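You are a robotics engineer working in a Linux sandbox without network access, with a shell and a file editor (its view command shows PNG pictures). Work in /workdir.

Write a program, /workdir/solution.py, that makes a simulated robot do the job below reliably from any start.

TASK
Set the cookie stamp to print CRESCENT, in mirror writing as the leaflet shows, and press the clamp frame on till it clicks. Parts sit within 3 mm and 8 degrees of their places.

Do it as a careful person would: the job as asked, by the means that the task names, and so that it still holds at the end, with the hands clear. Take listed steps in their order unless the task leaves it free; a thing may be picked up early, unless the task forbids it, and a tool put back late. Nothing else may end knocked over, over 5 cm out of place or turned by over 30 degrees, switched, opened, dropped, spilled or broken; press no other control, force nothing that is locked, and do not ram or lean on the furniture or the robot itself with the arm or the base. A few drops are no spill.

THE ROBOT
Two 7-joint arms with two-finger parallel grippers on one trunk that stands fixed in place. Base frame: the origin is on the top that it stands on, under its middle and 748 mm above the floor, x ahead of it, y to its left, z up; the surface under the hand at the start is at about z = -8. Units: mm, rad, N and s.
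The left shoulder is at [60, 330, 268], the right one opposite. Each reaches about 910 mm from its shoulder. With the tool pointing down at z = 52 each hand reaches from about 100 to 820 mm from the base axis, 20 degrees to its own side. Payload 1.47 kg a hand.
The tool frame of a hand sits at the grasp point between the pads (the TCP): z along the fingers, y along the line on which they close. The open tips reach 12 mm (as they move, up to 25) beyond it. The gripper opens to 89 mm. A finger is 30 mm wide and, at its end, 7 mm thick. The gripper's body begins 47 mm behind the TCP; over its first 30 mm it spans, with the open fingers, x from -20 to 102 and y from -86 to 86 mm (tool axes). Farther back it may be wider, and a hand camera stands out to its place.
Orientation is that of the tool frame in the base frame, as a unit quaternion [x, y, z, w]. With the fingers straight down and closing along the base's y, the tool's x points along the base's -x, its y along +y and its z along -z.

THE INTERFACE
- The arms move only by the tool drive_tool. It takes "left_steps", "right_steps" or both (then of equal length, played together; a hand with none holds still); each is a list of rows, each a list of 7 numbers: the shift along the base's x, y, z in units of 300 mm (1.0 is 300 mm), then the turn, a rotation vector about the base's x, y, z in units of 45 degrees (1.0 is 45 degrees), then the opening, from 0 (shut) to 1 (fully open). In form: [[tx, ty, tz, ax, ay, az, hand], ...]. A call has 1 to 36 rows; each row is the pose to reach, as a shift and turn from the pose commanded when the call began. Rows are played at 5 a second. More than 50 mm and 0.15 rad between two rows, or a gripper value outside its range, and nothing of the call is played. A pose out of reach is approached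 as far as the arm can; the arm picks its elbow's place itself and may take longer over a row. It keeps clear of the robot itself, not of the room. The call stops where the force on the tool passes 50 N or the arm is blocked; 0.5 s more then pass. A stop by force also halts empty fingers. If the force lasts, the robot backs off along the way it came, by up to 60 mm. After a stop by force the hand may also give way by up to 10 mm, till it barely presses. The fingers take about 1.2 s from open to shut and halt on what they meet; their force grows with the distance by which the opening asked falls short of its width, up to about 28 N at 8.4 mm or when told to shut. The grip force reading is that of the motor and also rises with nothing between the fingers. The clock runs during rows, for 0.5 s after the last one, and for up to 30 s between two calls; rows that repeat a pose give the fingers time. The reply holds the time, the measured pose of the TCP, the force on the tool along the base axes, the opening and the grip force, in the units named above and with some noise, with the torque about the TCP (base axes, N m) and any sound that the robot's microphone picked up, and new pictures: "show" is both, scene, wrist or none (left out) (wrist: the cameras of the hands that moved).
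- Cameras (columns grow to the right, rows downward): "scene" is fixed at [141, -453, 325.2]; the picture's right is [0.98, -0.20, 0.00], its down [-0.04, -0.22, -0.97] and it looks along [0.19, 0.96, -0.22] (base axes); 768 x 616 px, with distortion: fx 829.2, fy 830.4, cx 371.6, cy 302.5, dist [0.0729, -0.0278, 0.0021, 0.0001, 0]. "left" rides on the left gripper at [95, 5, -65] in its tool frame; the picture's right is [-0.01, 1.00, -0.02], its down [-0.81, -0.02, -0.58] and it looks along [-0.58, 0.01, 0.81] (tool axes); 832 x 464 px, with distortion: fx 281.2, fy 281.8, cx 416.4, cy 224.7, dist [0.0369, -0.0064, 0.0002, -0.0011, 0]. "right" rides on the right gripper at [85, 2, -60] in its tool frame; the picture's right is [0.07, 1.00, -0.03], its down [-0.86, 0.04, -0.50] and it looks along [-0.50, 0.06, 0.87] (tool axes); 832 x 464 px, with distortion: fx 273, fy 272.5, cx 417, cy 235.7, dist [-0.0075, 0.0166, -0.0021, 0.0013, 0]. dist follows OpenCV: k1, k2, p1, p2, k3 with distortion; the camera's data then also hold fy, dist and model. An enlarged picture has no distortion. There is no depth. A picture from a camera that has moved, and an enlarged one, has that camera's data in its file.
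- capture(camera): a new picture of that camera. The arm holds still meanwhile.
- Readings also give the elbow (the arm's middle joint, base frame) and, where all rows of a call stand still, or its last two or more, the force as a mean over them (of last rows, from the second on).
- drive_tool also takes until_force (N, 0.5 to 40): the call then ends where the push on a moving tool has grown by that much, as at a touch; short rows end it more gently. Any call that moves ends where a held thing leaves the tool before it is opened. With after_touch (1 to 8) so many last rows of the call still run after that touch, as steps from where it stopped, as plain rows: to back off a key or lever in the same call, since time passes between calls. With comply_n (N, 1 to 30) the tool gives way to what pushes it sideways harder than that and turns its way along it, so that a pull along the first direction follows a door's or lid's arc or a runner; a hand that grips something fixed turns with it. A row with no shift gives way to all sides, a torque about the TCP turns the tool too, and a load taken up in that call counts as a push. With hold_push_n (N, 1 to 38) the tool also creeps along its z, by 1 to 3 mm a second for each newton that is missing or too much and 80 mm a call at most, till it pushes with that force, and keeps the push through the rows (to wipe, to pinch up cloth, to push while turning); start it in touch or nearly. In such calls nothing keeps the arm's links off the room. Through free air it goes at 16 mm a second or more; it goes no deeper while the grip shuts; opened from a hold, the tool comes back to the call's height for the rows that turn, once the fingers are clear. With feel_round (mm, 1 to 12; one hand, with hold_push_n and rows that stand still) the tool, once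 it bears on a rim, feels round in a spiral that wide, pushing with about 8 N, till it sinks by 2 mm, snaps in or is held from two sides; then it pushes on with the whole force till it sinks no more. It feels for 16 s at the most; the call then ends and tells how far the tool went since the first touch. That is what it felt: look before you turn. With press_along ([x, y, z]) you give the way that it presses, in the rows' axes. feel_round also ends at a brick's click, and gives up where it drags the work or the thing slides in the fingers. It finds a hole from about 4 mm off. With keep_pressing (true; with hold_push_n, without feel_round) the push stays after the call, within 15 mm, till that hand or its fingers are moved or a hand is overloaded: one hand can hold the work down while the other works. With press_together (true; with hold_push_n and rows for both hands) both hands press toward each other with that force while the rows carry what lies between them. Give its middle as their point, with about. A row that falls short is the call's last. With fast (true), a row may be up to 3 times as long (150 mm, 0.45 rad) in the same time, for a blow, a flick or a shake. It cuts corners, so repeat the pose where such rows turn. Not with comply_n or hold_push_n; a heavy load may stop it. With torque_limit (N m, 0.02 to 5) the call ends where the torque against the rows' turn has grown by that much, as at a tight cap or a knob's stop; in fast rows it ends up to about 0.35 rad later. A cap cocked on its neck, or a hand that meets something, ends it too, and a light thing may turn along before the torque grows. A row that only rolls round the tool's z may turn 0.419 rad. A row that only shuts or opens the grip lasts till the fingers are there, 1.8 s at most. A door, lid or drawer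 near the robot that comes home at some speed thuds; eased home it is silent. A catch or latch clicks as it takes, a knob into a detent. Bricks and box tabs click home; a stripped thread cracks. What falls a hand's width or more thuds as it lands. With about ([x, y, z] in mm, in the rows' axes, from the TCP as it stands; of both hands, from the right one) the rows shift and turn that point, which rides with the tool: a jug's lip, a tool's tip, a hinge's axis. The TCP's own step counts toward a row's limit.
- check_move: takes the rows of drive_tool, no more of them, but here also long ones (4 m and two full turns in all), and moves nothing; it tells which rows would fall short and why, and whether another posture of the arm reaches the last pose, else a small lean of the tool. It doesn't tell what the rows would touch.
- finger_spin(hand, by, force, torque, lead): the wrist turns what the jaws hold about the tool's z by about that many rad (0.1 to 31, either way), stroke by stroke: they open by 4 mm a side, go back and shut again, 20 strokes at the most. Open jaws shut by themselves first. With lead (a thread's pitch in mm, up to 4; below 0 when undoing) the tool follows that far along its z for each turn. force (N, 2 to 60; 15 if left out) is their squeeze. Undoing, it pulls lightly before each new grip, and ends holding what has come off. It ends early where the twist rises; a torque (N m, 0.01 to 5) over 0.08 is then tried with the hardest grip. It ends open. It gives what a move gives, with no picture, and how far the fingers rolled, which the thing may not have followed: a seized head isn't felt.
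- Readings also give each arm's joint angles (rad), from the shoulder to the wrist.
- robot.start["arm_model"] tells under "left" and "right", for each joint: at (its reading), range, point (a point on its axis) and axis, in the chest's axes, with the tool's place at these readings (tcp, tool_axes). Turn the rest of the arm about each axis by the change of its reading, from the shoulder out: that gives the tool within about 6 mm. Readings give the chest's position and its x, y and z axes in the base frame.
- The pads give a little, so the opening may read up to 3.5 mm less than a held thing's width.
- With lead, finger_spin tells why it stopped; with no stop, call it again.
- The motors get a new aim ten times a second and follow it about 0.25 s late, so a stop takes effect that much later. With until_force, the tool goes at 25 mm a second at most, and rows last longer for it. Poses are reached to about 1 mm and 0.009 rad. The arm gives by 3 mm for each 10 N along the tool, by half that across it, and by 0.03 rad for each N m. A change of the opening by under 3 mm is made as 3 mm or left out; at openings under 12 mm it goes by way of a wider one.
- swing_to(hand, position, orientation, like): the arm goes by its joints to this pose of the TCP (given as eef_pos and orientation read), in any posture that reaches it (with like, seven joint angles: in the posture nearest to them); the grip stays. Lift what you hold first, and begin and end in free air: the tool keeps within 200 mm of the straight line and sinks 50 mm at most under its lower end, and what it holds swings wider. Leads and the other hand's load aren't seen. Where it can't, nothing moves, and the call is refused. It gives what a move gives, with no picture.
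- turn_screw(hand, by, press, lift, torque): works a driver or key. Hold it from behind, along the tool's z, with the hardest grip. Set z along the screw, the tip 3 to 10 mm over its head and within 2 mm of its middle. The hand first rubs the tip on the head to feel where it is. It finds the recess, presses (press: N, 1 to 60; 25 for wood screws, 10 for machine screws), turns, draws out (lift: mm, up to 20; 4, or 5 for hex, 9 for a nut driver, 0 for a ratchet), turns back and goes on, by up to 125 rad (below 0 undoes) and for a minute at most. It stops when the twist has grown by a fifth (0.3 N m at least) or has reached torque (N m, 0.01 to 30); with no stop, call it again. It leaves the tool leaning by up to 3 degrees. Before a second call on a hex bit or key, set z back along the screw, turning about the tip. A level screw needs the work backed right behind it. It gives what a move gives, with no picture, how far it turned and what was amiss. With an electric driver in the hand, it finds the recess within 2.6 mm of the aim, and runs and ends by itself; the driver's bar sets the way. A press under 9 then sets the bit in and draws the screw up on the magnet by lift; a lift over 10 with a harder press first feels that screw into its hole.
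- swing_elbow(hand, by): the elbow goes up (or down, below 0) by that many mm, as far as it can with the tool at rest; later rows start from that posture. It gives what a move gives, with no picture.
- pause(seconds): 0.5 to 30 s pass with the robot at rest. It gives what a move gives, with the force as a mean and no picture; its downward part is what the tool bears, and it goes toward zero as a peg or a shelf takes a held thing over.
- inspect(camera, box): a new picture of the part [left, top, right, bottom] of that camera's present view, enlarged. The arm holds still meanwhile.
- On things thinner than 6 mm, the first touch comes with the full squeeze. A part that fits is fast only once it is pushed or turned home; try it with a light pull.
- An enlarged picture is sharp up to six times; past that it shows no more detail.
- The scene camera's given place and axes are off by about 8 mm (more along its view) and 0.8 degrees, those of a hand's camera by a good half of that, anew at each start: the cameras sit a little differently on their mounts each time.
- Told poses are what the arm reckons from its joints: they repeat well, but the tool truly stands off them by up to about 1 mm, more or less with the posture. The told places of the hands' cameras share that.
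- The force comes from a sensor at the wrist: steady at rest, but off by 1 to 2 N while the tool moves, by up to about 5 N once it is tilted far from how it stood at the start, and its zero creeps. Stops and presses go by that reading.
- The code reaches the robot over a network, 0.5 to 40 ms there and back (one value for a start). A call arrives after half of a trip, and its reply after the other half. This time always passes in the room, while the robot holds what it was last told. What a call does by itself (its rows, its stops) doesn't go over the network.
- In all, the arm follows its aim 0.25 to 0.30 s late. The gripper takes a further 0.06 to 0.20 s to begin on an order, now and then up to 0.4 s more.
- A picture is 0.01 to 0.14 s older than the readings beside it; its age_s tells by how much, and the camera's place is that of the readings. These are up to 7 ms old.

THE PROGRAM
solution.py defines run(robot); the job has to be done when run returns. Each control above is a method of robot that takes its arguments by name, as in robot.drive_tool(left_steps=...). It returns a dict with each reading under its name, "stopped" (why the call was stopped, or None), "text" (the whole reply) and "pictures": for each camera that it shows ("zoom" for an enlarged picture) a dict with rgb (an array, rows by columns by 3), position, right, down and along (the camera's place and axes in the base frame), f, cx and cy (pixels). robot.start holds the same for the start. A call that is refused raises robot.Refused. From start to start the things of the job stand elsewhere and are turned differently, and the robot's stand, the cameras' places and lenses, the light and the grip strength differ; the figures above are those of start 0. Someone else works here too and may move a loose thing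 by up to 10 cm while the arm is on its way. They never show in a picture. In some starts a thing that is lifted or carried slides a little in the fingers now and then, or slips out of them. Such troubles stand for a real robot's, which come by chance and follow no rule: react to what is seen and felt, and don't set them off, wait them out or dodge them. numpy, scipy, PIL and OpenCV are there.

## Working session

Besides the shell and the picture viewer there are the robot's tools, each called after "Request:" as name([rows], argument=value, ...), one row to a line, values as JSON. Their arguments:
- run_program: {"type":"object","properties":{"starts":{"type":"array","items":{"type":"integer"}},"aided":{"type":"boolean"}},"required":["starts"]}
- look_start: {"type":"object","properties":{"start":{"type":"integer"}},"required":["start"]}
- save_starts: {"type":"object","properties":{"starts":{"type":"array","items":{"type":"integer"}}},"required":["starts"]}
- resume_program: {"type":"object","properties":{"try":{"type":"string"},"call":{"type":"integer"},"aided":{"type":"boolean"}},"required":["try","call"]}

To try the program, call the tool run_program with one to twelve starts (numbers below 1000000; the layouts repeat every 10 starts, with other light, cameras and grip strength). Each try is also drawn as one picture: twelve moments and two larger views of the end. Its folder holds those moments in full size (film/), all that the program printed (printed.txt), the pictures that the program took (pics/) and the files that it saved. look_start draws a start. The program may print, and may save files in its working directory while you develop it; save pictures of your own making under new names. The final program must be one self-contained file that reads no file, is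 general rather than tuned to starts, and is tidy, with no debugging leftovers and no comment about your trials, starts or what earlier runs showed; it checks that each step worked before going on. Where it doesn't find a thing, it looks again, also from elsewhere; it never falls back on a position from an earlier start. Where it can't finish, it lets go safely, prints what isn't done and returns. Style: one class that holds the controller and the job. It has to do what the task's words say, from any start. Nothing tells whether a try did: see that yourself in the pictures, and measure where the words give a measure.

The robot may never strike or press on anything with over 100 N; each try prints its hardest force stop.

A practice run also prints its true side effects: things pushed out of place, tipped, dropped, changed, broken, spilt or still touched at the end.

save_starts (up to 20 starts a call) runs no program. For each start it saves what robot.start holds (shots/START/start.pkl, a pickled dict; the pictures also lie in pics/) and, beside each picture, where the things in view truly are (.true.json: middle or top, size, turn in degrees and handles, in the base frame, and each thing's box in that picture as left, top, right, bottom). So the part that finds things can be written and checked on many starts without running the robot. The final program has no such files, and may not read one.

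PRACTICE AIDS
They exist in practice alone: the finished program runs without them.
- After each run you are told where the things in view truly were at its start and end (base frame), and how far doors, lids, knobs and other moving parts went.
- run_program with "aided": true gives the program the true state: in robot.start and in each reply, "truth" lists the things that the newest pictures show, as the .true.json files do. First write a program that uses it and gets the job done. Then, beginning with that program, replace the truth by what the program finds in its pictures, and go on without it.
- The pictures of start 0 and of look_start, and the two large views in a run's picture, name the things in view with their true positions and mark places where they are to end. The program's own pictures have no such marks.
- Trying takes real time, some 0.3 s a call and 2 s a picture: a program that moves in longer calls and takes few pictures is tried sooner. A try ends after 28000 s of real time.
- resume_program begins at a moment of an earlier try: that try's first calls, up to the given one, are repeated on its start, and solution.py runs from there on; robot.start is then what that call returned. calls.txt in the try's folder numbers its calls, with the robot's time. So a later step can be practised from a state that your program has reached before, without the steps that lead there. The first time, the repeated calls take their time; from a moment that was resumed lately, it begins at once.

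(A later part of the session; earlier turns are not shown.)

```bash
cd /workdir && cat p3_job.py; cat build.py p9_dbg.py ed.py dev.py show.py
```

```text
    # ------------------------------------------------------------ survey

    def survey(self):
        """Parks the right hand, then finds the stamp, the room's bounds and the loose parts."""
        self.robot.drive_tool(right_steps=[[0, -k / 8, k / 80, 0, 0, 0, 1] for k in range(1, 9)])
        self.lookout = hand_down((380, min(330, self.tool[1, 3] - 30), 300), np.pi - 0.1, 0.52)
        for shift in LOOKOUT_SHIFTS:
            self.drive(pose(shift) @ self.lookout)
            view = self.look_at(pose((250, 330, 30)), (130, 230))
            stamp, share = find_stamp(view, STAMP_OVER_TABLE - 9)
            if share > 0.6:
                break
        else:
            raise RuntimeError("the stamp wasn't found")
        self.stamp = pose(on_level(view, pixels(view, stamp[:3, 3]), STAMP_OVER_TABLE - 9), Z * heading(stamp))
        wide, tiles = self.look(), self.tiles((100,))
        self.bounds = find_bounds(wide, np.r_[self.stamp[:2, 3], self.table])
        self.calibrate(view, stamp)
        for seen in [wide] + tiles:
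            seen["camera"] = seen["told"] @ self.correction
        self.bounds = find_bounds(wide, np.r_[self.stamp[:2, 3], self.table])
        self.note_frame(wide)
        for tile in tiles:
            self.note_blocks(tile)
        self.slots = [where for _, where in self.blocks]
        print("blocks", [(l, w[:2, 3].round().tolist()) for l, w in self.blocks], "frame", self.frame is not None and self.frame[:3, 3]) #DBG

    def tiles(self, offsets):
        """Enlarged pictures of the table along the stamp, at these distances from it."""
        return [self.look_at(rigid(self.stamp) @ pose((x, y, -12)), (110, 75))
                for y in offsets for x in (170, 20, -130)]

    def calibrate(self, first_view, first_fit):
        """Views the stamp from several sides to find its pose and size and how the camera truly sits."""
        self.grip(50)
        shape = stamp_shape()
        views, fits = [first_view], [first_fit]
        for x, z, yaw, lean in ((-15, 95, 2, 0), (-40, 70, 2, 0), (-25, 95, 0, 0), (-20, 70, 0, 0), (0, 120, 1, 0.3)):
            if self.travel(rigid(self.stamp) @ hand_down((x, 0, z), yaw * np.pi / 2, lean), flipped=True):
                view = self.look_at(self.stamp, (100, 35))
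                stamp, share = find_stamp(view, self.stamp[2, 3])
                print("  stamp view", round(share, 2)) #DBG
                if share > 0.6:
                    views.append(view)
                    fits.append(stamp)
        if len(views) < 4:
            raise RuntimeError("the stamp wasn't seen from enough sides")
        traces = [trace(view, shape, stamp, 1.0) for view, stamp in zip(views, fits)]

        def unpack(values):
            return pose(values[:3], values[3:6]), pose(values[6:9], Z * values[9], values[10])

        def errors(values):
            correction, stamp = unpack(values)
            misses = np.concatenate([misfit(v["told"] @ correction, stamp, t) for v, t in zip(views, traces)])
            return np.r_[softened(misses / 0.3), values[:3] / 3, values[3:6] / 0.007]

        values = least_squares(errors, np.r_[np.zeros(6), self.stamp[:3, 3], heading(self.stamp), 1], x_scale="jac").x
        self.correction, self.stamp = unpack(values)
        self.size = values[10]
        print("cal", values[:3], values[3:6] * 1000, "stamp", values[6:9], np.degrees(values[9]).round(1), self.size.round(3), np.median(np.abs(errors(values))).round(2)) #DBG

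    def in_room(self, where):
        """Whether something seen at this pose is a real thing, not a picture on the leaflet."""
        return all((where[:3, 3] - point) @ normal > 0 for point, normal in self.bounds)

    def note_blocks(self, view):
        """Updates the list of loose blocks from a picture, and gives those that it shows."""
        found = []
        for letter, where in find_blocks(view, self.table + TRAY_FLOOR * self.size, self.size):
            raised = on_level(view, pixels(view, apply(where, Z * BLOCK_HEIGHT)), self.skyline)
            x, y, _ = apply(np.linalg.inv(self.stamp), raised)
            if self.in_room(where) and not (abs(y) < 10 and pocket_x(self.filled - 0.5) < x < STAMP_HALF[0]):
                found.append((letter, where))
        self.blocks = found + [old for old in self.blocks if all(distance(old[1], new[1]) > 11 for new in found)]
        return found

    def note_frame(self, view):
        """Updates the frame's pose from a picture, if it shows there."""
        found = [(share, where) for where, share in find_frames(view, self.table, self.size)
                 if share > 0.5 and self.in_room(where)]
        if found:
            self.frame = max(found, key=lambda f: f[0])[1]
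        return bool(found)

    # ------------------------------------------------------------ planning

    def pocket(self, index, stamp=None):
        return (self.stamp if stamp is None else stamp) @ pose((pocket_x(index), 0, -POCKET_DEPTH))

    def gap(self, balls, moved):
        """The least gap between these balls and the kit, but for the part at the pose moved."""
        blocks = [where for _, where in self.blocks] + [self.pocket(i) for i in range(self.filled)]
        boxes = [(where, BODY_HALF, 0, BLOCK_HEIGHT + STROKE_RADIUS) for where in blocks]
        boxes += [(where, FOOT_HALF, 0, FOOT_HEIGHT) for where in blocks]
        boxes += [(self.stamp, STAMP_HALF, -STAMP_OVER_TABLE, 0), (self.frame, STAMP_HALF, 0, FRAME_HEIGHT),
                  (self.stamp, HOLDER_HALF, -STAMP_OVER_TABLE, HOLDER_TOP)]
        gaps = [balls[:, 2] - self.table]
        for where, half, low, high in boxes:
            if where is not None and where is not moved:
                local = apply(np.linalg.inv(where), balls[:, :3]) - Z * (low + high) / 2
                outside = np.maximum(np.abs(local) - (*half, (high - low) / 2), 0)
                gaps.append(np.linalg.norm(outside, axis=1) * self.size)
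        return (np.array(gaps) - balls[:, 3]).min()

    def hand_gap(self, tool, opening, moved):
        balls = np.vstack([hand_balls(opening), np.pad(np.vstack(finger_points(opening)), ((0, 0), (0, 1)))])
        return self.gap(np.c_[apply(tool, balls[:, :3]), balls[:, 3]], moved)

    def block_grasps(self):
        """Ways to hold a block, as (cost, tool pose in the block's axes, width).

        The pads are wider than a block, so they are shifted off the letter that was set before.
        """
        aside = PAD_HALF + 2.2 - (POCKET_PITCH - BODY_HALF[0]) * self.size
        for quarter in range(4):
            width = 2 * BODY_HALF[1 - quarter % 2] * self.size
            for lean in (0, 0.2, -0.2, 0.4, -0.4):
                for shift in (aside, 0, -aside):
                    tips = hand_down(Z * (BLOCK_HEIGHT * self.size - GRASP_DEPTH), quarter * np.pi / 2, lean)
                    yield 8 * abs(lean) + 0.6 * (quarter != 2), tips @ pose((shift, 0, -tip_reach(width))), width

    def route(self, start, end, grasps, moved):
        """The best way to carry a part from one pose to another: grasp, opening and first posture.

        The wrist isn't flipped on the way, so that the part stays low and level.
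        """
        best = np.inf, None
        for cost, grasp, width in sorted(grasps, key=lambda g: g[0]):
            if cost > best[0] or best[1] and cost > 1:
                break
            pick, place = rigid(start) @ grasp, rigid(end) @ grasp
            if min(self.hand_gap(place, width + play, moved) for play in (0, 4)) < 1.5:
                continue
            opening = next((width + play for play in (9, 6, 4) if self.hand_gap(pick, width + play, moved) > 1.5), None)
            if opening is None:
                continue
            picks, pick_costs = self.postures(pick, opening, self.joints)
            for flipped in (True, False):
                for i in np.flatnonzero((picks[:, 5] < 0) == flipped)[:1]:
                    for place_cost in self.postures(place, opening, picks[i], flipped)[1][:1]:
                        total = cost + 0.4 * (pick_costs[i] + place_cost)
                        best = min(best, (total, (grasp, opening, picks[i])), key=lambda b: b[0])
        return best[1]

    # ------------------------------------------------------------ letters

    def hover(self, tool, like):
        """Brings the tool over a pose, with the wrist bent as in the posture like."""
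        if not self.travel(self.lifted(tool), like[5] < 0, like):
            raise RuntimeError("the arm found no clear way")

    def approach(self, goal, heights):
        """Comes down to these heights over a pose, making up at each for what the last one missed by."""
        lag = np.zeros(6)
        for height in heights:
            stage = pose(Z * height) @ goal
            aim = pose(turn=lag[3:]) @ stage
            aim[:3, 3] = stage[:3, 3] + lag[:3]
            self.drive(aim, step=8)
            lag += 0.7 * change_to(self.tool, stage)
            print("     stage", height, change_to(stage, self.tool) * (1, 1, 1, 1e3, 1e3, 1e3)) #DBG

    def hold(self, held, half, height):
        """Notes the pose, in tool axes, of the part in the fingers."""
        self.held = held
        self.load = np.pad(apply(held, corners(half, 0, height)), ((0, 0), (0, 1)))

    def let_go(self, opening):
        self.grip(opening)
        self.held, self.load = None, np.zeros((0, 4))

    def block_bodies(self, where):
        return [apply(where, corners(np.add(half, 0.5), -0.5, height + 1))
                for half, height in ((FOOT_HALF, FOOT_HEIGHT), (BODY_HALF, BLOCK_HEIGHT))]

    def set_letter(self):
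        letter = WORD[self.filled]
        target = self.pocket(self.filled)
        plan = None
        for name, where in self.blocks:
            if name == letter and plan is None:
                plan, block = self.route(where, target, self.block_grasps(), where), where
        if plan is None:
            print("skip", letter)
            self.filled += 1
            return
        grasp, opening, joints = plan
        print("letter", letter, block[:3, 3], "grasp", grasp[:3, 3], heading(grasp).round(2), opening, joints) #DBG
        self.grip(opening)
        self.hover(rigid(block) @ grasp, joints)
        view = self.look_at(block, (20, 20), BLOCK_HEIGHT)
        seen, share = fit([view], block_shape(letter), block, (3, 3, 0.05, 0.002, 0.002, 0.1), (2, 1, 0.6))
        print("  seen", change_to(block, seen), share) #DBG
        goal = rigid(seen) @ grasp
        self.approach(goal, (14,))
        self.drive(pose(-Z * 14) @ self.aim, step=4, until_force=6)
        self.look_at(seen, (12, 12), BLOCK_HEIGHT)
        self.grip(0)
        view = self.look_at(seen, (12, 12), BLOCK_HEIGHT)
        self.blocks = [b for b in self.blocks if b[1] is not block]
        held = np.linalg.inv(grasp) @ pose(scale=self.size)
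        held[[0, 2], 3] = (np.linalg.inv(self.tool) @ seen)[[0, 2], 3]
        for slack in (0.05, 3):
            now, share = fit([view], block_shape(letter), self.tool @ held, (3, 3, slack, 0.002, 0.002, 0.01), (1.5, 0.8, 0.5))
            print("  in hand", change_to(held, np.linalg.inv(self.tool) @ now) * (1, 1, 1, 1e3, 1e3, 1e3), share) #DBG
        self.hold(held, FOOT_HALF, BLOCK_HEIGHT)
        self.hover(target @ np.linalg.inv(held), self.joints)
        view = self.look_at(self.tool @ held, (12, 12), BLOCK_HEIGHT)
        for slack in (3, 0.05):
            now, share = fit([view], block_shape(letter), self.tool @ held, (3, 3, slack, 0.002, slack / 20, 0.01), (1.5, 0.8, 0.5))
            print("  in hand", change_to(held, np.linalg.inv(self.tool) @ now) * (1, 1, 1, 1e3, 1e3, 1e3), share) #DBG
        self.hold(np.linalg.inv(self.tool) @ now, FOOT_HALF, BLOCK_HEIGHT)
        view = self.look_at(target, (40, 25))
        hidden = [*view["fingers"]] + [body for w in [now] + [self.pocket(i) for i in range(self.filled)] for body in self.block_bodies(w)]
        stamp, share = fit([without(view, hidden)], stamp_shape(self.filled), self.stamp, (1, 1, 0.02, 0.0005, 0.0005, 0.005), (1.2, 0.7, 0.5))
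        print("  stamp", change_to(self.stamp, stamp) * (1, 1, 1, 1e3, 1e3, 1e3), share) #DBG
        goal = self.pocket(self.filled, stamp) @ np.linalg.inv(self.held)
        depth = POCKET_DEPTH * self.size
        self.approach(goal, depth + np.array([20, 10, 5, 2]))
        self.drive(pose(-Z * (depth + 4)) @ self.aim, step=1, until_force=5)
        miss = change_to(goal, self.tool)
        print("  INSERT", letter, heading(grasp).round(), miss * (1, 1, 1, 1e3, 1e3, 1e3), self.reading["left_wrist_force"], self.reading["left_moment"]) #DBG
        if miss[2] > 2:
            self.look_at(target, (20, 15), BLOCK_HEIGHT)
            self.drive(self.aim, rest=3, hold_push_n=8, feel_round=3, press_along=[0, 0, -1])
            self.aim = self.tool
            print("  FEEL", change_to(goal, self.tool) * (1, 1, 1, 1e3, 1e3, 1e3), self.reading["left_wrist_force"]) #DBG
        self.let_go(opening)
        self.rise()
        self.look_at(target, (20, 15), BLOCK_HEIGHT)
        self.filled += 1

    def frame_grasps(self):
        width = 2 * STAMP_HALF[1] * self.size
        for yaw in (np.pi, 0):
            for shift in (0, 15, -15, 30, -30):
                yield abs(shift) / 15, hand_down((shift, 0, 2.5 + tip_reach(width)), yaw), width

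    def clamp(self):
        if np.cos(heading(self.frame) - heading(self.stamp)) < 0:
            self.frame = self.frame @ pose(turn=Z * np.pi)
        grasp, opening, joints = self.route(self.frame, self.stamp, self.frame_grasps(), self.frame)
        print("frame", self.frame[:3, 3], "grasp", grasp[:3, 3], heading(grasp).round(2), opening, joints) #DBG
        self.grip(opening)
        self.hover(rigid(self.frame) @ grasp, joints)
        view = self.look_at(self.frame, (90, 30), FRAME_HEIGHT)
        seen, share = fit([without(view, view["fingers"])], frame_shape(), self.frame, (5, 5, 0.05, 0.002, 0.002, 0.1), (4, 2, 1, 0.6))
        print("  seen", change_to(self.frame, seen), share) #DBG
        self.approach(rigid(seen) @ grasp, (14,))
        self.drive(pose(-Z * 14) @ self.aim, step=4, until_force=6)
        self.grip(0)
        self.look_at(self.frame, (90, 30), FRAME_HEIGHT)
        held = np.linalg.inv(grasp) @ pose(scale=self.size)
        self.hold(held, STAMP_HALF, FRAME_HEIGHT)
        self.frame = None
        self.hover(self.stamp @ np.linalg.inv(held), self.joints)
        view = self.look_at(self.tool @ held, (90, 30), FRAME_HEIGHT)
        now, share = fit([without(view, view["fingers"])], frame_shape(), self.tool @ held, (3, 3, 0.05, 0.002, 0.1, 0.02), (2.5, 1.5, 0.8, 0.5))
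        print("  in hand", change_to(held, np.linalg.inv(self.tool) @ now) * (1, 1, 1, 1e3, 1e3, 1e3), share) #DBG
        self.hold(np.linalg.inv(self.tool) @ now, STAMP_HALF, FRAME_HEIGHT)
        goal = self.stamp @ np.linalg.inv(self.held)
        self.approach(goal, (27, 24))
        self.drive(pose(-Z * 26) @ self.aim, step=1.5, until_force=5)
        print("  FRAME", change_to(goal, self.tool) * (1, 1, 1, 1e3, 1e3, 1e3), self.reading["left_wrist_force"]) #DBG
        self.look_at(self.stamp, (90, 30), FRAME_HEIGHT)
        for force in (12, 24, 36):
            self.drive(self.aim, rest=8, hold_push_n=force)
            self.aim = self.tool
            print("  PRESS", force, change_to(goal, self.tool) * (1, 1, 1, 1e3, 1e3, 1e3), self.reading["left_wrist_force"], self.reading["text"][-200:]) #DBG
        self.let_go(opening)
        self.drive(pose(Z * 70) @ self.aim)
        self.look_at(self.stamp, (90, 30), FRAME_HEIGHT)

    def work(self):
        self.survey()
        while self.filled < len(WORD):
            self.set_letter()
        self.clamp()


GRASP_DEPTH = 9.0
LOOKOUT_SHIFTS = ((0, 0, 0), (-30, -70, -30), (20, -140, 10))


def run(robot):
    CookieStampJob(robot).work()
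import sys,re
parts=['p1_vision.py','p2_arm.py']+[a for a in sys.argv[1:] if a.endswith('.py')]
s=''.join(open(p).read() for p in parts)
if 'final' in sys.argv: s=''.join(l for l in s.splitlines(True) if '#DBG' not in l)
else: s+=open('p9_dbg.py').read()
open('solution.py','w').write(s); compile(s,'solution.py','exec')


import pickle, sys, traceback
np.set_printoptions(suppress=True, precision=2, linewidth=220)
LOG = []
def _note(self, what, goal):
    r = self.reading
    extra = {k: v for k, v in r.items() if not k.startswith(("left_", "right_", "chest", "left joints")) and k not in ("t", "text", "pictures", "truth", "stopped")}
    print("   ", r["t"], what, self.tool[:3, 3], "err", change_to(goal, self.tool)[:3].round(1), "F", r["left_wrist_force"], "w", r["left_width"], r["stopped"] or "", extra or "")
def _keep(self, picture):
    f = sys._getframe(2)
    while f.f_code.co_name in ("look", "look_at"): f = f.f_back
    LOG.append(dict(tag=f.f_code.co_name, pic={k: v for k, v in picture.items() if k != "rgb"}, tool=self.tool, correction=self.correction, stamp=self.stamp,
                    size=self.size, filled=self.filled, width=self.reading["left_width"], joints=self.joints, truth=self.reading.get("truth"), t=self.reading["t"],
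                    loc={k: v for k, v in f.f_locals.items() if isinstance(v, (str, int, float)) or (isinstance(v, np.ndarray) and v.size <= 16)}))
    print("    pic", len(LOG) - 1, f.f_code.co_name)
CookieStampJob.note, CookieStampJob.keep = _note, _keep
_run = run
def run(robot):
    import contextlib
    with open("trace.txt", "w") as out, contextlib.redirect_stdout(out):
        try: _run(robot)
        except Exception: traceback.print_exc(file=out); raise
        finally: pickle.dump(LOG, open("log.pkl", "wb"))
    print(open("trace.txt").read().splitlines()[-1][:200])
import re
def sub(path,old,new,count=1):
    s=open(path).read()
    assert s.count(old)>=1,('missing',old[:60])
    assert count==0 or s.count(old)==count,('multiple',s.count(old),old[:60])
    open(path,'w').write(s.replace(old,new))
def setdef(path,name,new):
    """replace a function or method"""
    s=open(path).read()
    m=re.search(r'^( *)def '+name+r'\(',s,re.M); assert m,name
    ind=len(m.group(1))
    e=re.search(r'^ {0,%d}[^ \n]'%ind,s[s.index('\n',m.end()):],re.M)
    end=s.index('\n',m.end())+e.start() if e else len(s)
    tail=s[end:]
    gap='' if not new.strip() else ('\n\n' if tail.startswith(' ') else '\n\n\n' if tail else '\n')
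    open(path,'w').write(s[:m.start()]+new.strip('\n')+gap+tail)
import json,glob,cv2,numpy as np,pickle
from mont import mont
np.set_printoptions(suppress=True,precision=2,linewidth=200)
def loadpic(path):
    p=json.load(open(path[:-4]+'.json'))
    p={k:(np.array(v) if isinstance(v,list) else v) for k,v in p.items()}
    p['rgb']=cv2.imread(path)[...,::-1].copy(); return p
def project(p,P):
    d=np.asarray(P,float)-p['position']; z=d@p['along']; x=d@p['right']/z; y=d@p['down']/z
    if 'dist' in p:
        k1,k2,p1,p2,k3=p['dist']; r=x*x+y*y; g=1+k1*r+k2*r*r
        x,y=x*g+2*p1*x*y+p2*(r+2*x*x),y*g+p1*(r+2*y*y)+2*p2*x*y
    return np.stack([p['cx']+p['f']*x,p['cy']+p.get('fy',p['f'])*y],-1)
def rect(p,x0,x1,y0,y1,z,res):
    X,Y=np.meshgrid(np.arange(x0,x1,res),np.arange(y0,y1,res),indexing='ij')
    uv=project(p,np.stack([X,Y,X*0+z],-1)).astype(np.float32)
    return cv2.remap(p['rgb'],uv[...,0],uv[...,1],cv2.INTER_CUBIC)
def onplane(p,uv,pt,n):
    d=p['along']+p['right']*(uv[0]-p['cx'])/p['f']+p['down']*(uv[1]-p['cy'])/p['f']
    return p['position']+d*((np.array(pt)-p['position'])@n)/(d@n)
from scipy.spatial.transform import Rotation as Rot
from scipy.optimize import least_squares
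def truth(s):
    d={}
    fs=glob.glob(f'shots/{s%10}/pics/*.true.json')+glob.glob(f'shots/{s%10+10}/pics/*.true.json')
    ts=[t for f in fs for t in json.load(open(f))['things']]
    for f in glob.glob(f'runs/00[67]_start{s%10}/log.pkl'):
        ts+=[t for _,r in pickle.load(open(f,'rb')) for t in r['truth']]
    if s%10==4: ts+=[dict(name='stamp block',centre=[225,417,13],size=[147,38,35],yaw=-79,foot_top_z=[-5,30]),dict(name='letter tray',centre=[310,386,-5],size=[456,57,9],yaw=-80,foot_top_z=[-9,0]),dict(name='letter l block',centre=[321,321,7],size=[12,17,24],yaw=100,foot_top_z=[-5,19])]
    out=[]
    for t in ts:
        if not any(o['name']==t['name'] and np.linalg.norm(np.subtract(o['centre'],t['centre']))<5 for o in out): out.append(t)
    return out
def corr(p,x):
    A=np.c_[p['right'],p['down'],p['along']]; B=A@Rot.from_rotvec(x[3:6]/1000).as_matrix()
    return dict(p,position=p['position']+A@x[:3],right=B[:,0],down=B[:,1],along=B[:,2])
TR=pickle.load(open('TR.pkl','rb')); CAL=pickle.load(open('CAL.pkl','rb'))
def patch(p,c,yaw,w,h,res):
    a=np.radians(yaw); u=np.array([np.cos(a),np.sin(a),0]); v=np.array([-np.sin(a),np.cos(a),0])
    X,Y=np.meshgrid(np.arange(-w/2,w/2,res),-np.arange(-h/2,h/2,res))
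    uv=project(p,np.array(c)+X[...,None]*u+Y[...,None]*v).astype(np.float32)
    return cv2.remap(p['rgb'],uv[...,0],uv[...,1],cv2.INTER_CUBIC)
def mkview(M,p,grey,cal=np.zeros(6)):
    T=np.eye(4); T[:3]=np.c_[p['right'],p['down'],p['along'],p['position']]
    rgb=p['rgb']
    if 'dist' in p:
        K=np.array([[p['f'],0,p['cx']],[0,p['fy'],p['cy']],[0,0,1]]); K2=K.copy(); K2[1,1]=p['f']
        rgb=cv2.undistort(rgb,K,p['dist'],None,K2)
    return dict(told=T,camera=T@M.pose(cal[:3],cal[3:]),f=p['f'],centre=np.array([p['cx'],p['cy']]),maps=M.colour_maps(rgb),rgb=rgb)
def overlay(M,v,shape,where,reach=1,g=.7):
    im=(255*(v['rgb'][...,::-1]/255.)**g).astype(np.uint8).copy()
    t=M.trace(v,shape,where,reach); e=M.misfit(v['camera'],where,t)
    for uv,x in zip(M.pixels(v,M.apply(where,t[0])),e):
        cv2.circle(im,tuple((uv*16).astype(int).tolist()),16,(0,255,0) if abs(x)<.25 else (255,0,255),-1,cv2.LINE_AA,4)
    return im
def load(run,M,which=None):
    d=glob.glob(f'runs/{run}')[0]; L=pickle.load(open(d+'/log.pkl','rb')); fs=sorted(glob.glob(d+'/pics/*_zoom.png'),key=lambda f:int(f.split('/')[-1].split('_')[0]))
    out=[]
    for i,(e,f) in enumerate(zip(L,fs)):
        if which is not None and i not in which and e['tag'] not in which: continue
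        p={k:(np.array(v) if isinstance(v,list) else v) for k,v in e['pic'].items()}; p['rgb']=cv2.imread(f)[...,::-1].copy()
        v=mkview(M,p,None); v['camera']=v['told']@e['correction']; v.update(e=e,i=i,file=f); out.append(v)
    return out
def tpose(M,t,z=1,k=1): return M.pose([*t['centre'][:2],t['foot_top_z'][z]],M.Z*np.radians(t['yaw']),k)
import sys,glob,cv2,numpy as np
from mont import mont
d=glob.glob('runs/'+sys.argv[1]+'*')[0]; fs=sorted(glob.glob(d+'/pics/*_zoom.png'),key=lambda f:int(f.split('/')[-1].split('_')[0]))
mont([(255*(cv2.imread(fs[int(k)])/255.)**.7).astype(np.uint8) for k in sys.argv[4:]],int(sys.argv[2]),'v/m.png',float(sys.argv[3]))
```

View /workdir/v/m.png

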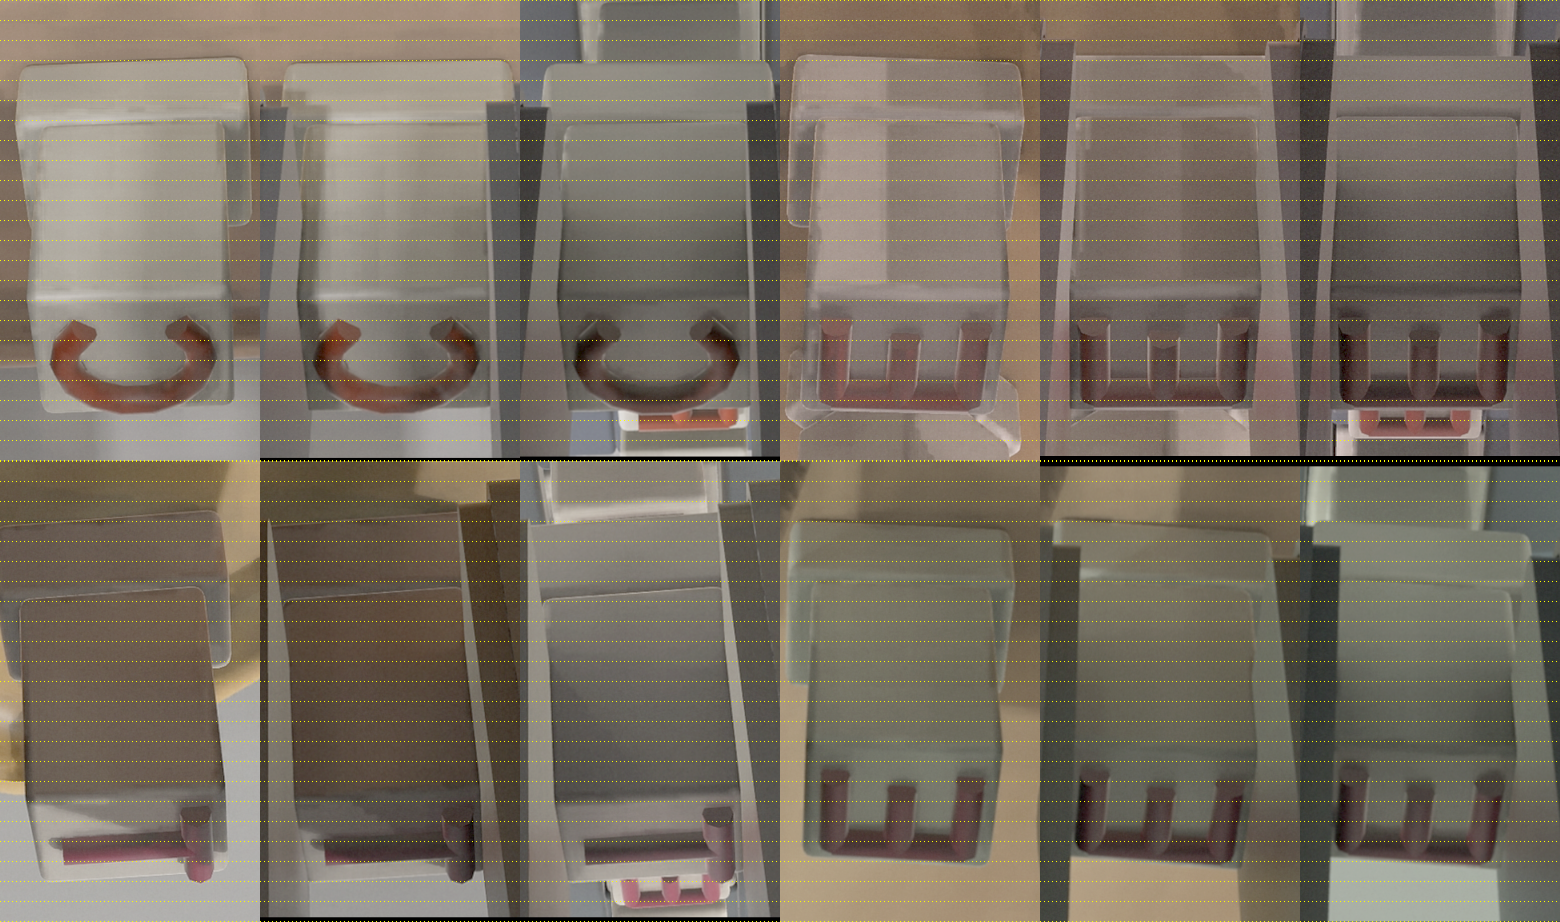

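```bash
cd /workdir && ls runs runs/011_start4 runs/011_start4/film; cat t2.py; cat mont.py; cat runs/011_start4/trace.txt | head -150
```

```text
runs:
002_start0
003_start0
004_start4
005_start4
006_start0
006_start1
006_start2
006_start3
006_start4
006_start5
006_start6
006_start7
006_start8
006_start9
007_start9
008_start0
008_start5
008_start7
008_start9
009_start17
009_start4
010_start0
011_start1
011_start4
011_start5

runs/011_start4:
calls.txt
film
film.png
log.pkl
pics
printed.txt
solution.py
trace.txt

runs/011_start4/film:
00_0s.png
01_24s.png
02_42s.png
03_63s.png
04_82s.png
05_104s.png
06_123s.png
07_156s.png
08_186s.png
09_232s.png
10_272s.png
11_327s.png
from dev import *
import solution as M, time
class Fake:
    class Refused(Exception): pass
    def __init__(s,st): s.start=st; s.r=dict(st)
    def swing_to(s,hand,position,orientation,like):
        s.r=dict(s.r,left_eef_pos=position,left_orientation=orientation); s.r['left_joint angles']=like; return s.r
def setup(s):
    st=pickle.load(open(f'shots/{s}/start.pkl','rb')); J=M.CookieStampJob(Fake(st))
    T=[t for t in TR[s%10] if t['name']=='stamp block'][0]; Lf=max([t for t in TR[s%10] if t['name']=='leaflet'],key=lambda t:t['centre'][1])
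    J.size=T['size'][0]/160; J.stamp=M.pose([*T['centre'][:2],T['foot_top_z'][1]],M.Z*np.radians(T['yaw']),J.size); ex=M.unit(J.stamp[:3,0])
    a=np.radians(Lf['yaw']+90); n=np.array([np.cos(a),np.sin(a),0])
    J.bounds=[(J.stamp[:3,3]-245*ex,ex),(np.array([*Lf['centre'][:2],J.table])-n*Lf['size'][1]/2,M.Z*.497-n*.868)]
    J.robot.r['left_width']=24; J.reading=J.robot.r
    return J
if __name__=='__main__':
  for s in range(10):
    J=setup(s); t0=time.time()
    print('start',s,'room at start',J.room(J.joints,88,-99).round())
    for i in (0,7):
        for yaw in (np.pi,0):
            g=M.rigid(J.stamp)@M.hand_down((M.pocket_x(i)*J.size-7,0,35),yaw)
            q,c=J.postures(g,24,J.joints,True); qr,cr=J.postures(g,24,J.joints,False)
            if s in(1,7,9): print('  place',i,round(yaw),q[:1],J.room(q[:1],24,-99).round() if len(q) else None,'R ok' if len(qr) else '')
    out=[]
    for t in TR[s]:
        if t['name'].startswith('letter') and t['name'][7] in 'cresnt' and t['name'].endswith('block'):
            o=t['name'][7]+':'
            for yaw in (np.pi,0):
                g=M.pose([*t['centre'][:2],t['foot_top_z'][1]],M.Z*np.radians(t['yaw']))@M.hand_down((-7,0,15),yaw)
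                q,c=J.postures(g,24,J.joints)
                o+=('F' if (q[:,5]<0).any() else '')+('R' if (q[:,5]>0).any() else '')+'/'
            out.append(o[:-1])
    print('  ',*out,round(time.time()-t0,1))
import sys,cv2,numpy as np,glob
def mont(ims,n,out,sc=1):
    ims=[cv2.resize(i,None,fx=sc,fy=sc,interpolation=cv2.INTER_AREA) if sc!=1 else i for i in ims]
    h=max(i.shape[0] for i in ims); w=max(i.shape[1] for i in ims)
    M=np.zeros((h*((len(ims)+n-1)//n),w*n,3),np.uint8)
    for k,i in enumerate(ims): M[k//n*h:k//n*h+i.shape[0],k%n*w:k%n*w+i.shape[1]]=i
    cv2.imwrite(out,M)
if __name__=='__main__':
    d=sys.argv[1]; n=int(sys.argv[2]); sc=float(sys.argv[3])
    mont([cv2.imread(sorted(glob.glob(f'{d}/pics/{int(k):03d}_*.png'))[0]) for k in sys.argv[4:]],n,'v/m.png',sc)
    4.6 drive [380.5 330.1 300.7] err [0.5 0.1 0.7] F [0.1, 0.0, -0.2] w 88.7  
    pic 0 survey
    pic 1 survey
    pic 2 tiles
    pic 3 tiles
    pic 4 tiles
line (np.float32(0.26677734), array([190.63, 652.65,  -9.  ]), array([-0.17,  0.98,  0.  ]))
line (np.float32(0.15174031), array([379.51, 436.67,  -9.  ]), array([0.98, 0.17, 0.  ]))
    12.5 drive [380.2 330.5 300.4] err [0.2 0.5 0.4] F [0.0, 0.1, -0.3] w 50.0  
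    14.4 swing [-0.48 -0.6   0.6   2.49 -0.56  1.1   2.01] off 0.00 [413.4 411.9 304.4] err [-0.   0.2  0.5] F [0.0, -0.1, 0.0] w 50.0  
    16.5 swing [-0.37 -0.82  0.45  2.83 -1.22  0.41  0.83] off 0.01 [453.7 366.9 301.7] err [ 0.1 -0.1 -0.6] F [0.0, 0.0, 0.0] w 50.0  
    18.9 swing [-0.72 -0.71  0.5   2.85 -1.99 -0.23 -0.64] off 0.01 [411.5 345.3 186.9] err [0.1 0.2 0.1] F [0.1, 0.1, 0.0] w 50.0  
    21.6 swing [-1.39 -0.37  0.69  2.64 -2.82 -0.82 -2.34] off 0.03 [230.3 425.2 129.2] err [-0.1 -0.4  0.2] F [0.0, 0.1, -0.2] w 50.0  
    pic 5 calibrate
  stamp view 0.98
    24.1 swing [-1.74 -0.33  0.93  2.64 -2.75 -0.74 -2.52] off 0.07 [225.6 450.2 103.6] err [ 0.   0.  -0.4] F [0.0, -0.1, 0.0] w 50.0  
    pic 6 calibrate
  stamp view 0.98
    29.9 swing [-1.56 -0.4   0.79  2.63 -2.76 -0.84  0.68] off 0.01 [228.4 435.6 129. ] err [-0.1  0.2  0. ] F [-0.1, 0.2, -0.2] w 50.0  
    pic 7 calibrate
  stamp view 0.96
    32.2 swing [-1.6  -0.34  0.86  2.67 -2.75 -0.74  0.71] off 0.03 [229.1 430.7 103.9] err [-0.4  0.2 -0.1] F [0.1, 0.3, 0.2] w 50.0  
    pic 8 calibrate
  stamp view 0.98
    36.1 swing [-0.98 -0.66  0.16  2.82 -2.74 -0.77  2.22] off 0.04 [233.1 411.  153.9] err [-0.2  0.1 -0.1] F [-0.2, 0.1, -0.3] w 50.0  
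    pic 9 calibrate
  stamp view 0.91
cal [ 2.92 -3.79 -3.18] [ 5.67  2.97 -3.48] stamp [225.53 417.36  29.82] -78.8 0.914 0.32
line (np.float32(0.26598462), array([182.38, 662.09,  -9.5 ]), array([-0.17,  0.98,  0.  ]))
line (np.float32(0.15404475), array([374.73, 443.67,  -9.5 ]), array([0.98, 0.17, 0.  ]))
blocks [('C', [280.0, 548.0]), ('T', [264.0, 582.0]), ('A', [307.0, 408.0]), ('N', [292.0, 437.0]), ('E', [280.0, 482.0]), ('C', [310.0, 354.0]), ('S', [346.0, 264.0]), ('E', [324.0, 224.0]), ('L', [321.0, 321.0]), ('R', [348.0, 204.0])] frame [142.57 147.56 -10.25]
letter C [280.14 548.2   -6.42] grasp [-0.   -7.05 38.48] 1.57 20.704027575799664 [-1.35  0.37  0.72  2.32  2.69 -0.58 -1.67]
    42.1 drive [233.  411.1 153.8] err [-0.3  0.2 -0.2] F [-0.2, 0.2, -0.4] w 20.7  
    44.8 swing [-0.55 -0.62  0.33  2.81 -1.   -0.89  2.2 ] off 0.06 [464.6 207.7 399.4] err [ 0.5 -0.2 -0.4] F [-0.1, 0.1, -0.1] w 20.7  
    47.2 swing [-0.45 -0.46  0.51  2.73  0.51 -0.92  1.64] off 0.05 [506.6 390.  494.7] err [ 0.1  0.3 -0.1] F [0.3, -0.1, 0.2] w 20.7  
    49.5 swing [-0.86 -0.13  0.76  2.55  1.72 -0.86  0.26] off 0.06 [373.1 600.  267.8] err [-0.3 -0.2  0.2] F [0.0, 0.0, 0.0] w 20.7  
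    52.5 swing [-1.65  0.32  1.05  2.3   2.72 -0.73 -1.7 ] off 0.01 [282.  541.4  83. ] err [0.6 0.1 0.7] F [0.3, 0.4, 0.0] w 20.7  
    pic 10 set_letter
  seen [-0.05 -1.34  0.01  0.   -0.    0.04] 0.696969696969697
    55.2 drive [282.4 539.8  46. ] err [ 0.8 -0.1 -0.1] F [-0.1, 0.2, 0.1] w 20.7  
     stage 14 [ 0.84 -0.12 -0.06 -0.64 -5.59 -1.6 ]
    56.6 drive [282.  540.   32.1] err [0.4 0.1 0. ] F [0.1, 0.1, 0.1] w 20.7  
    pic 11 set_letter
    58.9 drive [281.9 540.1  32. ] err [ 0.3  0.2 -0.1] F [-0.1, 0.1, 0.2] w 12.4  
    pic 12 set_letter
  in hand [ -0.13  -0.45  -0.01   0.28   0.09 -15.68] 0.5909090909090909
  in hand [ 1.52 -0.48 -1.59  1.18  0.11 -8.46] 0.5909090909090909
    61.6 drive [281.1 539.7  96.5] err [-0.5 -0.2  0.4] F [-0.4, 0.2, -0.3] w 12.4  
    63.1 swing [-1.09  0.11  0.64  2.41  2.76 -0.74 -1.93] off 0.03 [260.8 506.2  93.4] err [ 0.2 -0.3 -0.5] F [-0.2, 0.3, -0.1] w 12.4  
    64.6 swing [-0.47 -0.06  0.18  2.53  2.75 -0.74 -2.14] off 0.01 [256.5 477.9 113.4] err [0.  0.3 0.2] F [-0.1, 0.3, -0.1] w 12.4  
    66.1 swing [ 0.15 -0.23 -0.28  2.64  2.75 -0.73 -2.35] off 0.04 [253.9 430.4 118.4] err [-0.   0.2  0.3] F [0.0, 0.1, -0.1] w 12.4  
    67.6 swing [ 0.77 -0.4  -0.74  2.76  2.74 -0.72 -2.56] off 0.04 [229.4 360.5  96.2] err [-0.2 -0.5  0.1] F [-0.1, 0.1, -0.2] w 12.4  
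    pic 13 set_letter
  in hand [ 1.   -0.11  0.5   2.82  0.38 -8.89] 0.7242424242424242
  in hand [ 1.42 -0.09  0.01  1.22 -0.52 -7.1 ] 0.6909090909090909
    pic 14 set_letter
  stamp [ 0.33 -0.42  0.   -0.1   0.03 -0.99] 0.7610619469026548
    70.6 drive [228.5 360.5  87.8] err [ 0.1  0.1 -0.4] F [-0.2, 0.0, 0.0] w 12.4  
     stage 25.943451503335766 [ 0.07  0.11 -0.44 -2.59 -1.66 -0.05]
    71.6 drive [228.2 360.7  78.7] err [-0.2  0.4  0.2] F [-0.1, 0.2, 0.1] w 12.4  
     stage 15.943451503335766 [-0.23  0.31  0.46 -2.59 -1.66 -0.05]
    72.4 drive [228.9 360.5  73.5] err [0.4 0.4 0.3] F [-0.1, 0.2, 0.0] w 12.4  
     stage 10.943451503335766 [ 0.47  0.11  0.26  4.8   5.06 -0.05]
    73.2 drive [228.8 359.7  69.8] err [ 0.6 -0.3 -0.2] F [0.1, 0.0, -0.1] w 12.4  
     stage 7.9434515033357656 [ 0.37 -0.69 -0.44 -2.41 -3.65  2.13]
    74.9 drive [228.6 360.2  67.4] err [0.4 0.2 7.3] F [-0.3, 0.1, 0.2] w 12.4 stopped in row 6 (left hand): the force on the tool changed by as much as was asked; the commanded pose now lies on the row's line, as far along as the tool got {'stopped in row 6 (left hand)': "the force on the tool changed by as much as was asked; the commanded pose now lies on the row's line, as far along as the tool got"}
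  INSERT C 2.0 [ 0.17 -0.19  5.11 -4.59 -1.85  2.13] [-0.3, 0.1, 0.2] [0.02, -0.02, 0.0]
    pic 15 set_letter
    81.9 drive [228.8 361.9  62.3] err [ 0.2  1.7 -5.1] F [-0.3, -1.2, 0.1] w 12.4 stopped in row 4 (left hand): it sank and bears again, or is held from two sides; the commanded pose is now the measured one {'the left tool went since the first touch': [-0.2, 1.7, 0.0], 'stopped in row 4 (left hand)': 'it sank and bears again, or is held from two sides; the commanded pose is now the measured one'}
  FEEL [  0.37   1.51   0.01 -13.98  -8.75  20.04] [-0.3, -1.2, 0.1]
    83.1 drive [228.8 361.9  62.3] err [0. 0. 0.] F [0.0, -0.1, 0.1] w 21.2  
    84.1 drive [228.7 361.6  82.8] err [-0.1 -0.3  0.1] F [0.0, 0.0, -0.2] w 21.2  
    pic 16 set_letter
letter R [347.73 203.95  -6.42] grasp [-7.05 -0.   38.51] 3.14 21.89271787646681 [-0.15  0.37  0.68  2.31  2.71 -0.58 -0.1 ]
    86.1 drive [228.6 361.5  82.7] err [-0.2 -0.4 -0. ] F [-0.3, 0.1, -0.1] w 21.2  
    87.6 swing [ 0.55 -0.24 -0.38  2.66  2.68 -0.69 -1.88] off 0.01 [280.3 375.4 111.6] err [-0.  -0.1 -0.3] F [-0.5, 0.1, -0.3] w 21.2  
    89.0 swing [ 0.21 -0.05  0.08  2.54  2.7  -0.7  -1.29] off 0.06 [313.9 351.1 109.3] err [ 0.1 -0.3 -0.5] F [-0.2, -0.1, 0.0] w 21.2  
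    90.5 swing [-0.12  0.13  0.54  2.41  2.72 -0.72 -0.71] off 0.03 [331.7 293.9  87.1] err [-0.2 -0.3  0.6] F [0.0, 0.0, -0.1] w 21.2  
    91.9 swing [-0.46  0.31  1.01  2.29  2.74 -0.73 -0.12] off 0.01 [343.6 209.5  82.6] err [-0.1 -0.2  0.3] F [0.1, 0.1, 0.1] w 21.2  
    pic 17 set_letter
  seen [-0.16 -1.21  0.01  0.    0.   -0.1 ] 0.7701149425287356
    94.6 drive [343.6 208.9  45.5] err [-0.5  0.1 -0.6] F [-0.2, 0.0, 0.4] w 21.2  
     stage 14 [-0.54  0.07 -0.61 -1.04  3.23  0.84]
    96.0 drive [344.2 209.   31.7] err [ 0.1  0.2 -0.4] F [-0.2, 0.3, 0.1] w 21.2  
    pic 18 set_letter
    98.2 drive [344.2 209.1  32.1] err [ 0.1  0.3 -0. ] F [-0.2, 0.2, 0.2] w 13.3  
    pic 19 set_letter
  in hand [-0.68 -0.1  -0.02 -0.53  1.05  9.45] 0.41954022988505746
  in hand [ 1.12 -0.05 -1.52  0.06  0.72 -0.11] 0.47988505747126436
    101.0 drive [343.8 208.6  96.5] err [-0.3 -0.2  0.3] F [0.1, 0.1, 0.0] w 13.3  
    102.3 swing [-0.21  0.12  0.61  2.38  2.76 -0.77 -0.46] off 0.01 [331.4 293.7  99.6] err [-0.6 -0.2  0.4] F [-0.2, -0.1, 0.0] w 13.3  
    103.7 swing [ 0.1  -0.05  0.14  2.49  2.76 -0.77 -0.68] off 0.01 [313.6 356.3 122.3] err [0.2 0.1 0.2] F [0.1, -0.1, 0.2] w 13.3  
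    105.0 swing [ 0.42 -0.22 -0.34  2.61  2.73 -0.75 -0.88] off 0.00 [279.8 390.1 125.2] err [-0.3  0.6 -0.5] F [-0.2, 0.0, 0.1] w 13.3  
    106.3 swing [ 0.74 -0.4  -0.83  2.74  2.7  -0.73 -1.08] off 0.01 [231.8 385.1  96.3] err [-0.1 -0.1  0.2] F [0.1, 0.2, 0.3] w 13.3  
    pic 20 set_letter
  in hand [ 0.29  0.29  0.16 -0.57 42.3   9.13] 0.48563218390804597
  in hand [-0.16  0.3  -0.01 -0.59  0.99  5.82] 0.4339080459770115
    pic 21 set_letter
  stamp [ 0.06  0.27 -0.    0.05  0.    4.48] 0.9365079365079365
    109.3 drive [231.  386.1  88. ] err [-0.8  0.4 -0.3] F [0.2, 0.1, 0.1] w 13.3  
     stage 25.943451503335766 [-0.77  0.43 -0.3   3.85 -0.08  3.11]
    110.3 drive [232.1 385.5  78.6] err [-0.2  0.1  0.1] F [-0.2, 0.1, 0.2] w 13.3  
     stage 15.943451503335766 [ 0.33 -0.17  0.3   2.59 -1.63  3.11]
    111.1 drive [231.8 385.5  73.4] err [-0.3  0.   0.1] F [0.1, 0.0, 0.3] w 13.3  
     stage 10.943451503335766 [ 0.03 -0.17  0.1  -3.91  6.22 -6.88]
    111.9 drive [231.7 385.3  70.5] err [-0.3 -0.3  0.3] F [0.1, 0.2, 0.1] w 13.3  
     stage 7.9434515033357656 [-0.07 -0.37  0.2  -2.45 -7.85  3.12]
    114.7 drive [231.8 385.1  60.9] err [-0.2 -0.5  0.6] F [-0.2, 0.1, 0.5] w 13.3 stopped in row 10 (left hand): the force on the tool changed by as much as was asked; the commanded pose now lies on the row's line, as far along as the tool got {'stopped in row 10 (left hand)': "the force on the tool changed by as much as was asked; the commanded pose now lies on the row's line, as far along as the tool got"}
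  INSERT R 3.0 [ 0.03 -0.57 -1.45 -2.45 -7.85  3.12] [-0.2, 0.1, 0.5] [-0.01, -0.03, 0.0]
    115.7 drive [231.8 385.1  60.8] err [ 0.   0.  -0.1] F [-0.1, 0.2, 0.1] w 21.9  
    116.7 drive [231.8 385.4  82.7] err [0.  0.3 0.2] F [-0.2, 0.2, 0.0] w 21.9  
    pic 22 set_letter
letter E [279.85 482.29  -6.42] grasp [-7.05 -0.   38.51] 3.14 21.89271787646681 [ 1.65 -0.36 -2.09  2.47  2.53 -0.57 -1.51]
    118.7 drive [231.9 385.5  82.5] err [ 0.1  0.4 -0. ] F [-0.4, 0.2, 0.1] w 21.9  
    120.6 swing [ 1.33 -0.28 -1.8   2.43  2.71 -0.7  -1.71] off 0.01 [280.  489.8  82.5] err [0.2 0.5 0.2] F [-0.1, 0.0, 0.0] w 21.9  
    pic 23 set_letter
  seen [-0.07 -0.87  0.02  0.    0.   -0.03] 0.6988304093567251
    123.2 drive [279.3 488.5  45.9] err [-0.7  0.1 -0.2] F [0.3, 0.3, 0.5] w 21.9  
     stage 14 [-0.69  0.07 -0.21 -3.84  0.04  2.26]
    124.6 drive [280. 488.  32.] err [ 0.  -0.4 -0.1] F [0.1, 0.3, 0.2] w 21.9  
    pic 24 set_letter
    127.1 drive [280.1 488.1  32.3] err [ 0.1 -0.3  0.2] F [0.1, 0.3, 0.3] w 13.3  
    pic 25 set_letter
  in hand [-0.42 -0.12 -0.02 -1.19  0.73 12.94] 0.47368421052631576
  in hand [ 0.13  0.26 -0.5  -0.74 -0.19 10.82] 0.41228070175438597
    129.9 drive [280.1 488.6  96.3] err [ 0.1  0.2 -0.1] F [0.2, 0.0, 0.2] w 13.3  
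    131.6 swing [ 0.64 -0.37 -0.82  2.73  2.72 -0.72 -1.2 ] off 0.02 [228.9 400.2  96.6] err [-0.  -0.1  0.2] F [0.0, 0.3, 0.2] w 13.3  
    pic 26 set_letter
  in hand [-1.81 -0.23  1.88 -0.98 95.09 12.48] 0.47076023391812866
  in hand [-0.83  0.02 -0.01 -1.18  0.52 19.21] 0.4415204678362573
    pic 27 set_letter
  stamp [-0.    0.06 -0.    0.02  0.    4.35] 0.8809523809523809
    134.7 drive [228.7 401.   88.6] err [-0.  -0.2  0.1] F [0.1, 0.1, 0.3] w 13.3  
     stage 25.943451503335766 [-0.02 -0.15  0.07  1.04 -3.87  1.1 ]
    135.6 drive [228.5 401.   78.1] err [-0.2 -0.3 -0.4] F [0.1, 0.1, 0.3] w 13.3  
     stage 15.943451503335766 [-0.22 -0.15 -0.43  1.04 -3.87  2.66]
    136.6 drive [228.6 401.1  73.6] err [-0.3 -0.3 -0.2] F [-0.5, -0.1, 0.1] w 13.3  
     stage 10.943451503335766 [-0.12 -0.05  0.07 -1.46  5.82 -1.71]
    137.4 drive [229.  401.6  70.4] err [ 0.   0.2 -0.3] F [0.0, 0.2, 0.3] w 13.3  
     stage 7.9434515033357656 [ 0.28  0.45 -0.13 -5.2   1.14  3.91]
    139.4 drive [229.5 400.9  66.2] err [ 0.5 -0.5  5.4] F [-0.1, -0.1, 0.7] w 13.3 stopped in row 7 (left hand): the force on the tool changed by as much as was asked; the commanded pose now lies on the row's line, as far along as the tool got {'stopped in row 7 (left hand)': "the force on the tool changed by as much as was asked; the commanded pose now lies on the row's line, as far along as the tool got"}
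  INSERT E 3.0 [ 0.78 -0.25  3.62 -5.21  1.14  2.66] [-0.1, -0.1, 0.7] [-0.03, -0.02, -0.01]
    pic 28 set_letter
    147.4 drive [229.7 398.7  61.3] err [ 0.2 -2.2 -4.9] F [-0.1, 0.2, 0.9] w 13.3 stopped in row 4 (left hand): it sank and bears again, or is held from two sides; the commanded pose is now the measured one {'the left tool went since the first touch': [0.6, -2.1, 0.2], 'stopped in row 4 (left hand)': 'it sank and bears again, or is held from two sides; the commanded pose is now the measured one'}
  FEEL [  0.98  -2.45  -1.28   9.16  12.68 -25.78] [-0.1, 0.2, 0.9]
    148.4 drive [229.7 398.7  61.2] err [ 0.   0.  -0.1] F [-0.1, 0.0, 0.2] w 21.9  
    149.4 drive [229.7 398.9  82.8] err [0.  0.2 0.1] F [-0.2, -0.1, 0.0] w 21.9  
    pic 29 set_letter
letter S [346.3  263.67  -6.42] grasp [-7.05 -0.   38.51] 3.14 21.89271787646681 [-0.41  0.34  0.75  2.37  2.7  -0.56 -0.71]
    151.4 drive [229.7 398.9  82.6] err [ 0.   0.2 -0.1] F [0.0, 0.1, 0.0] w 21.9  
```

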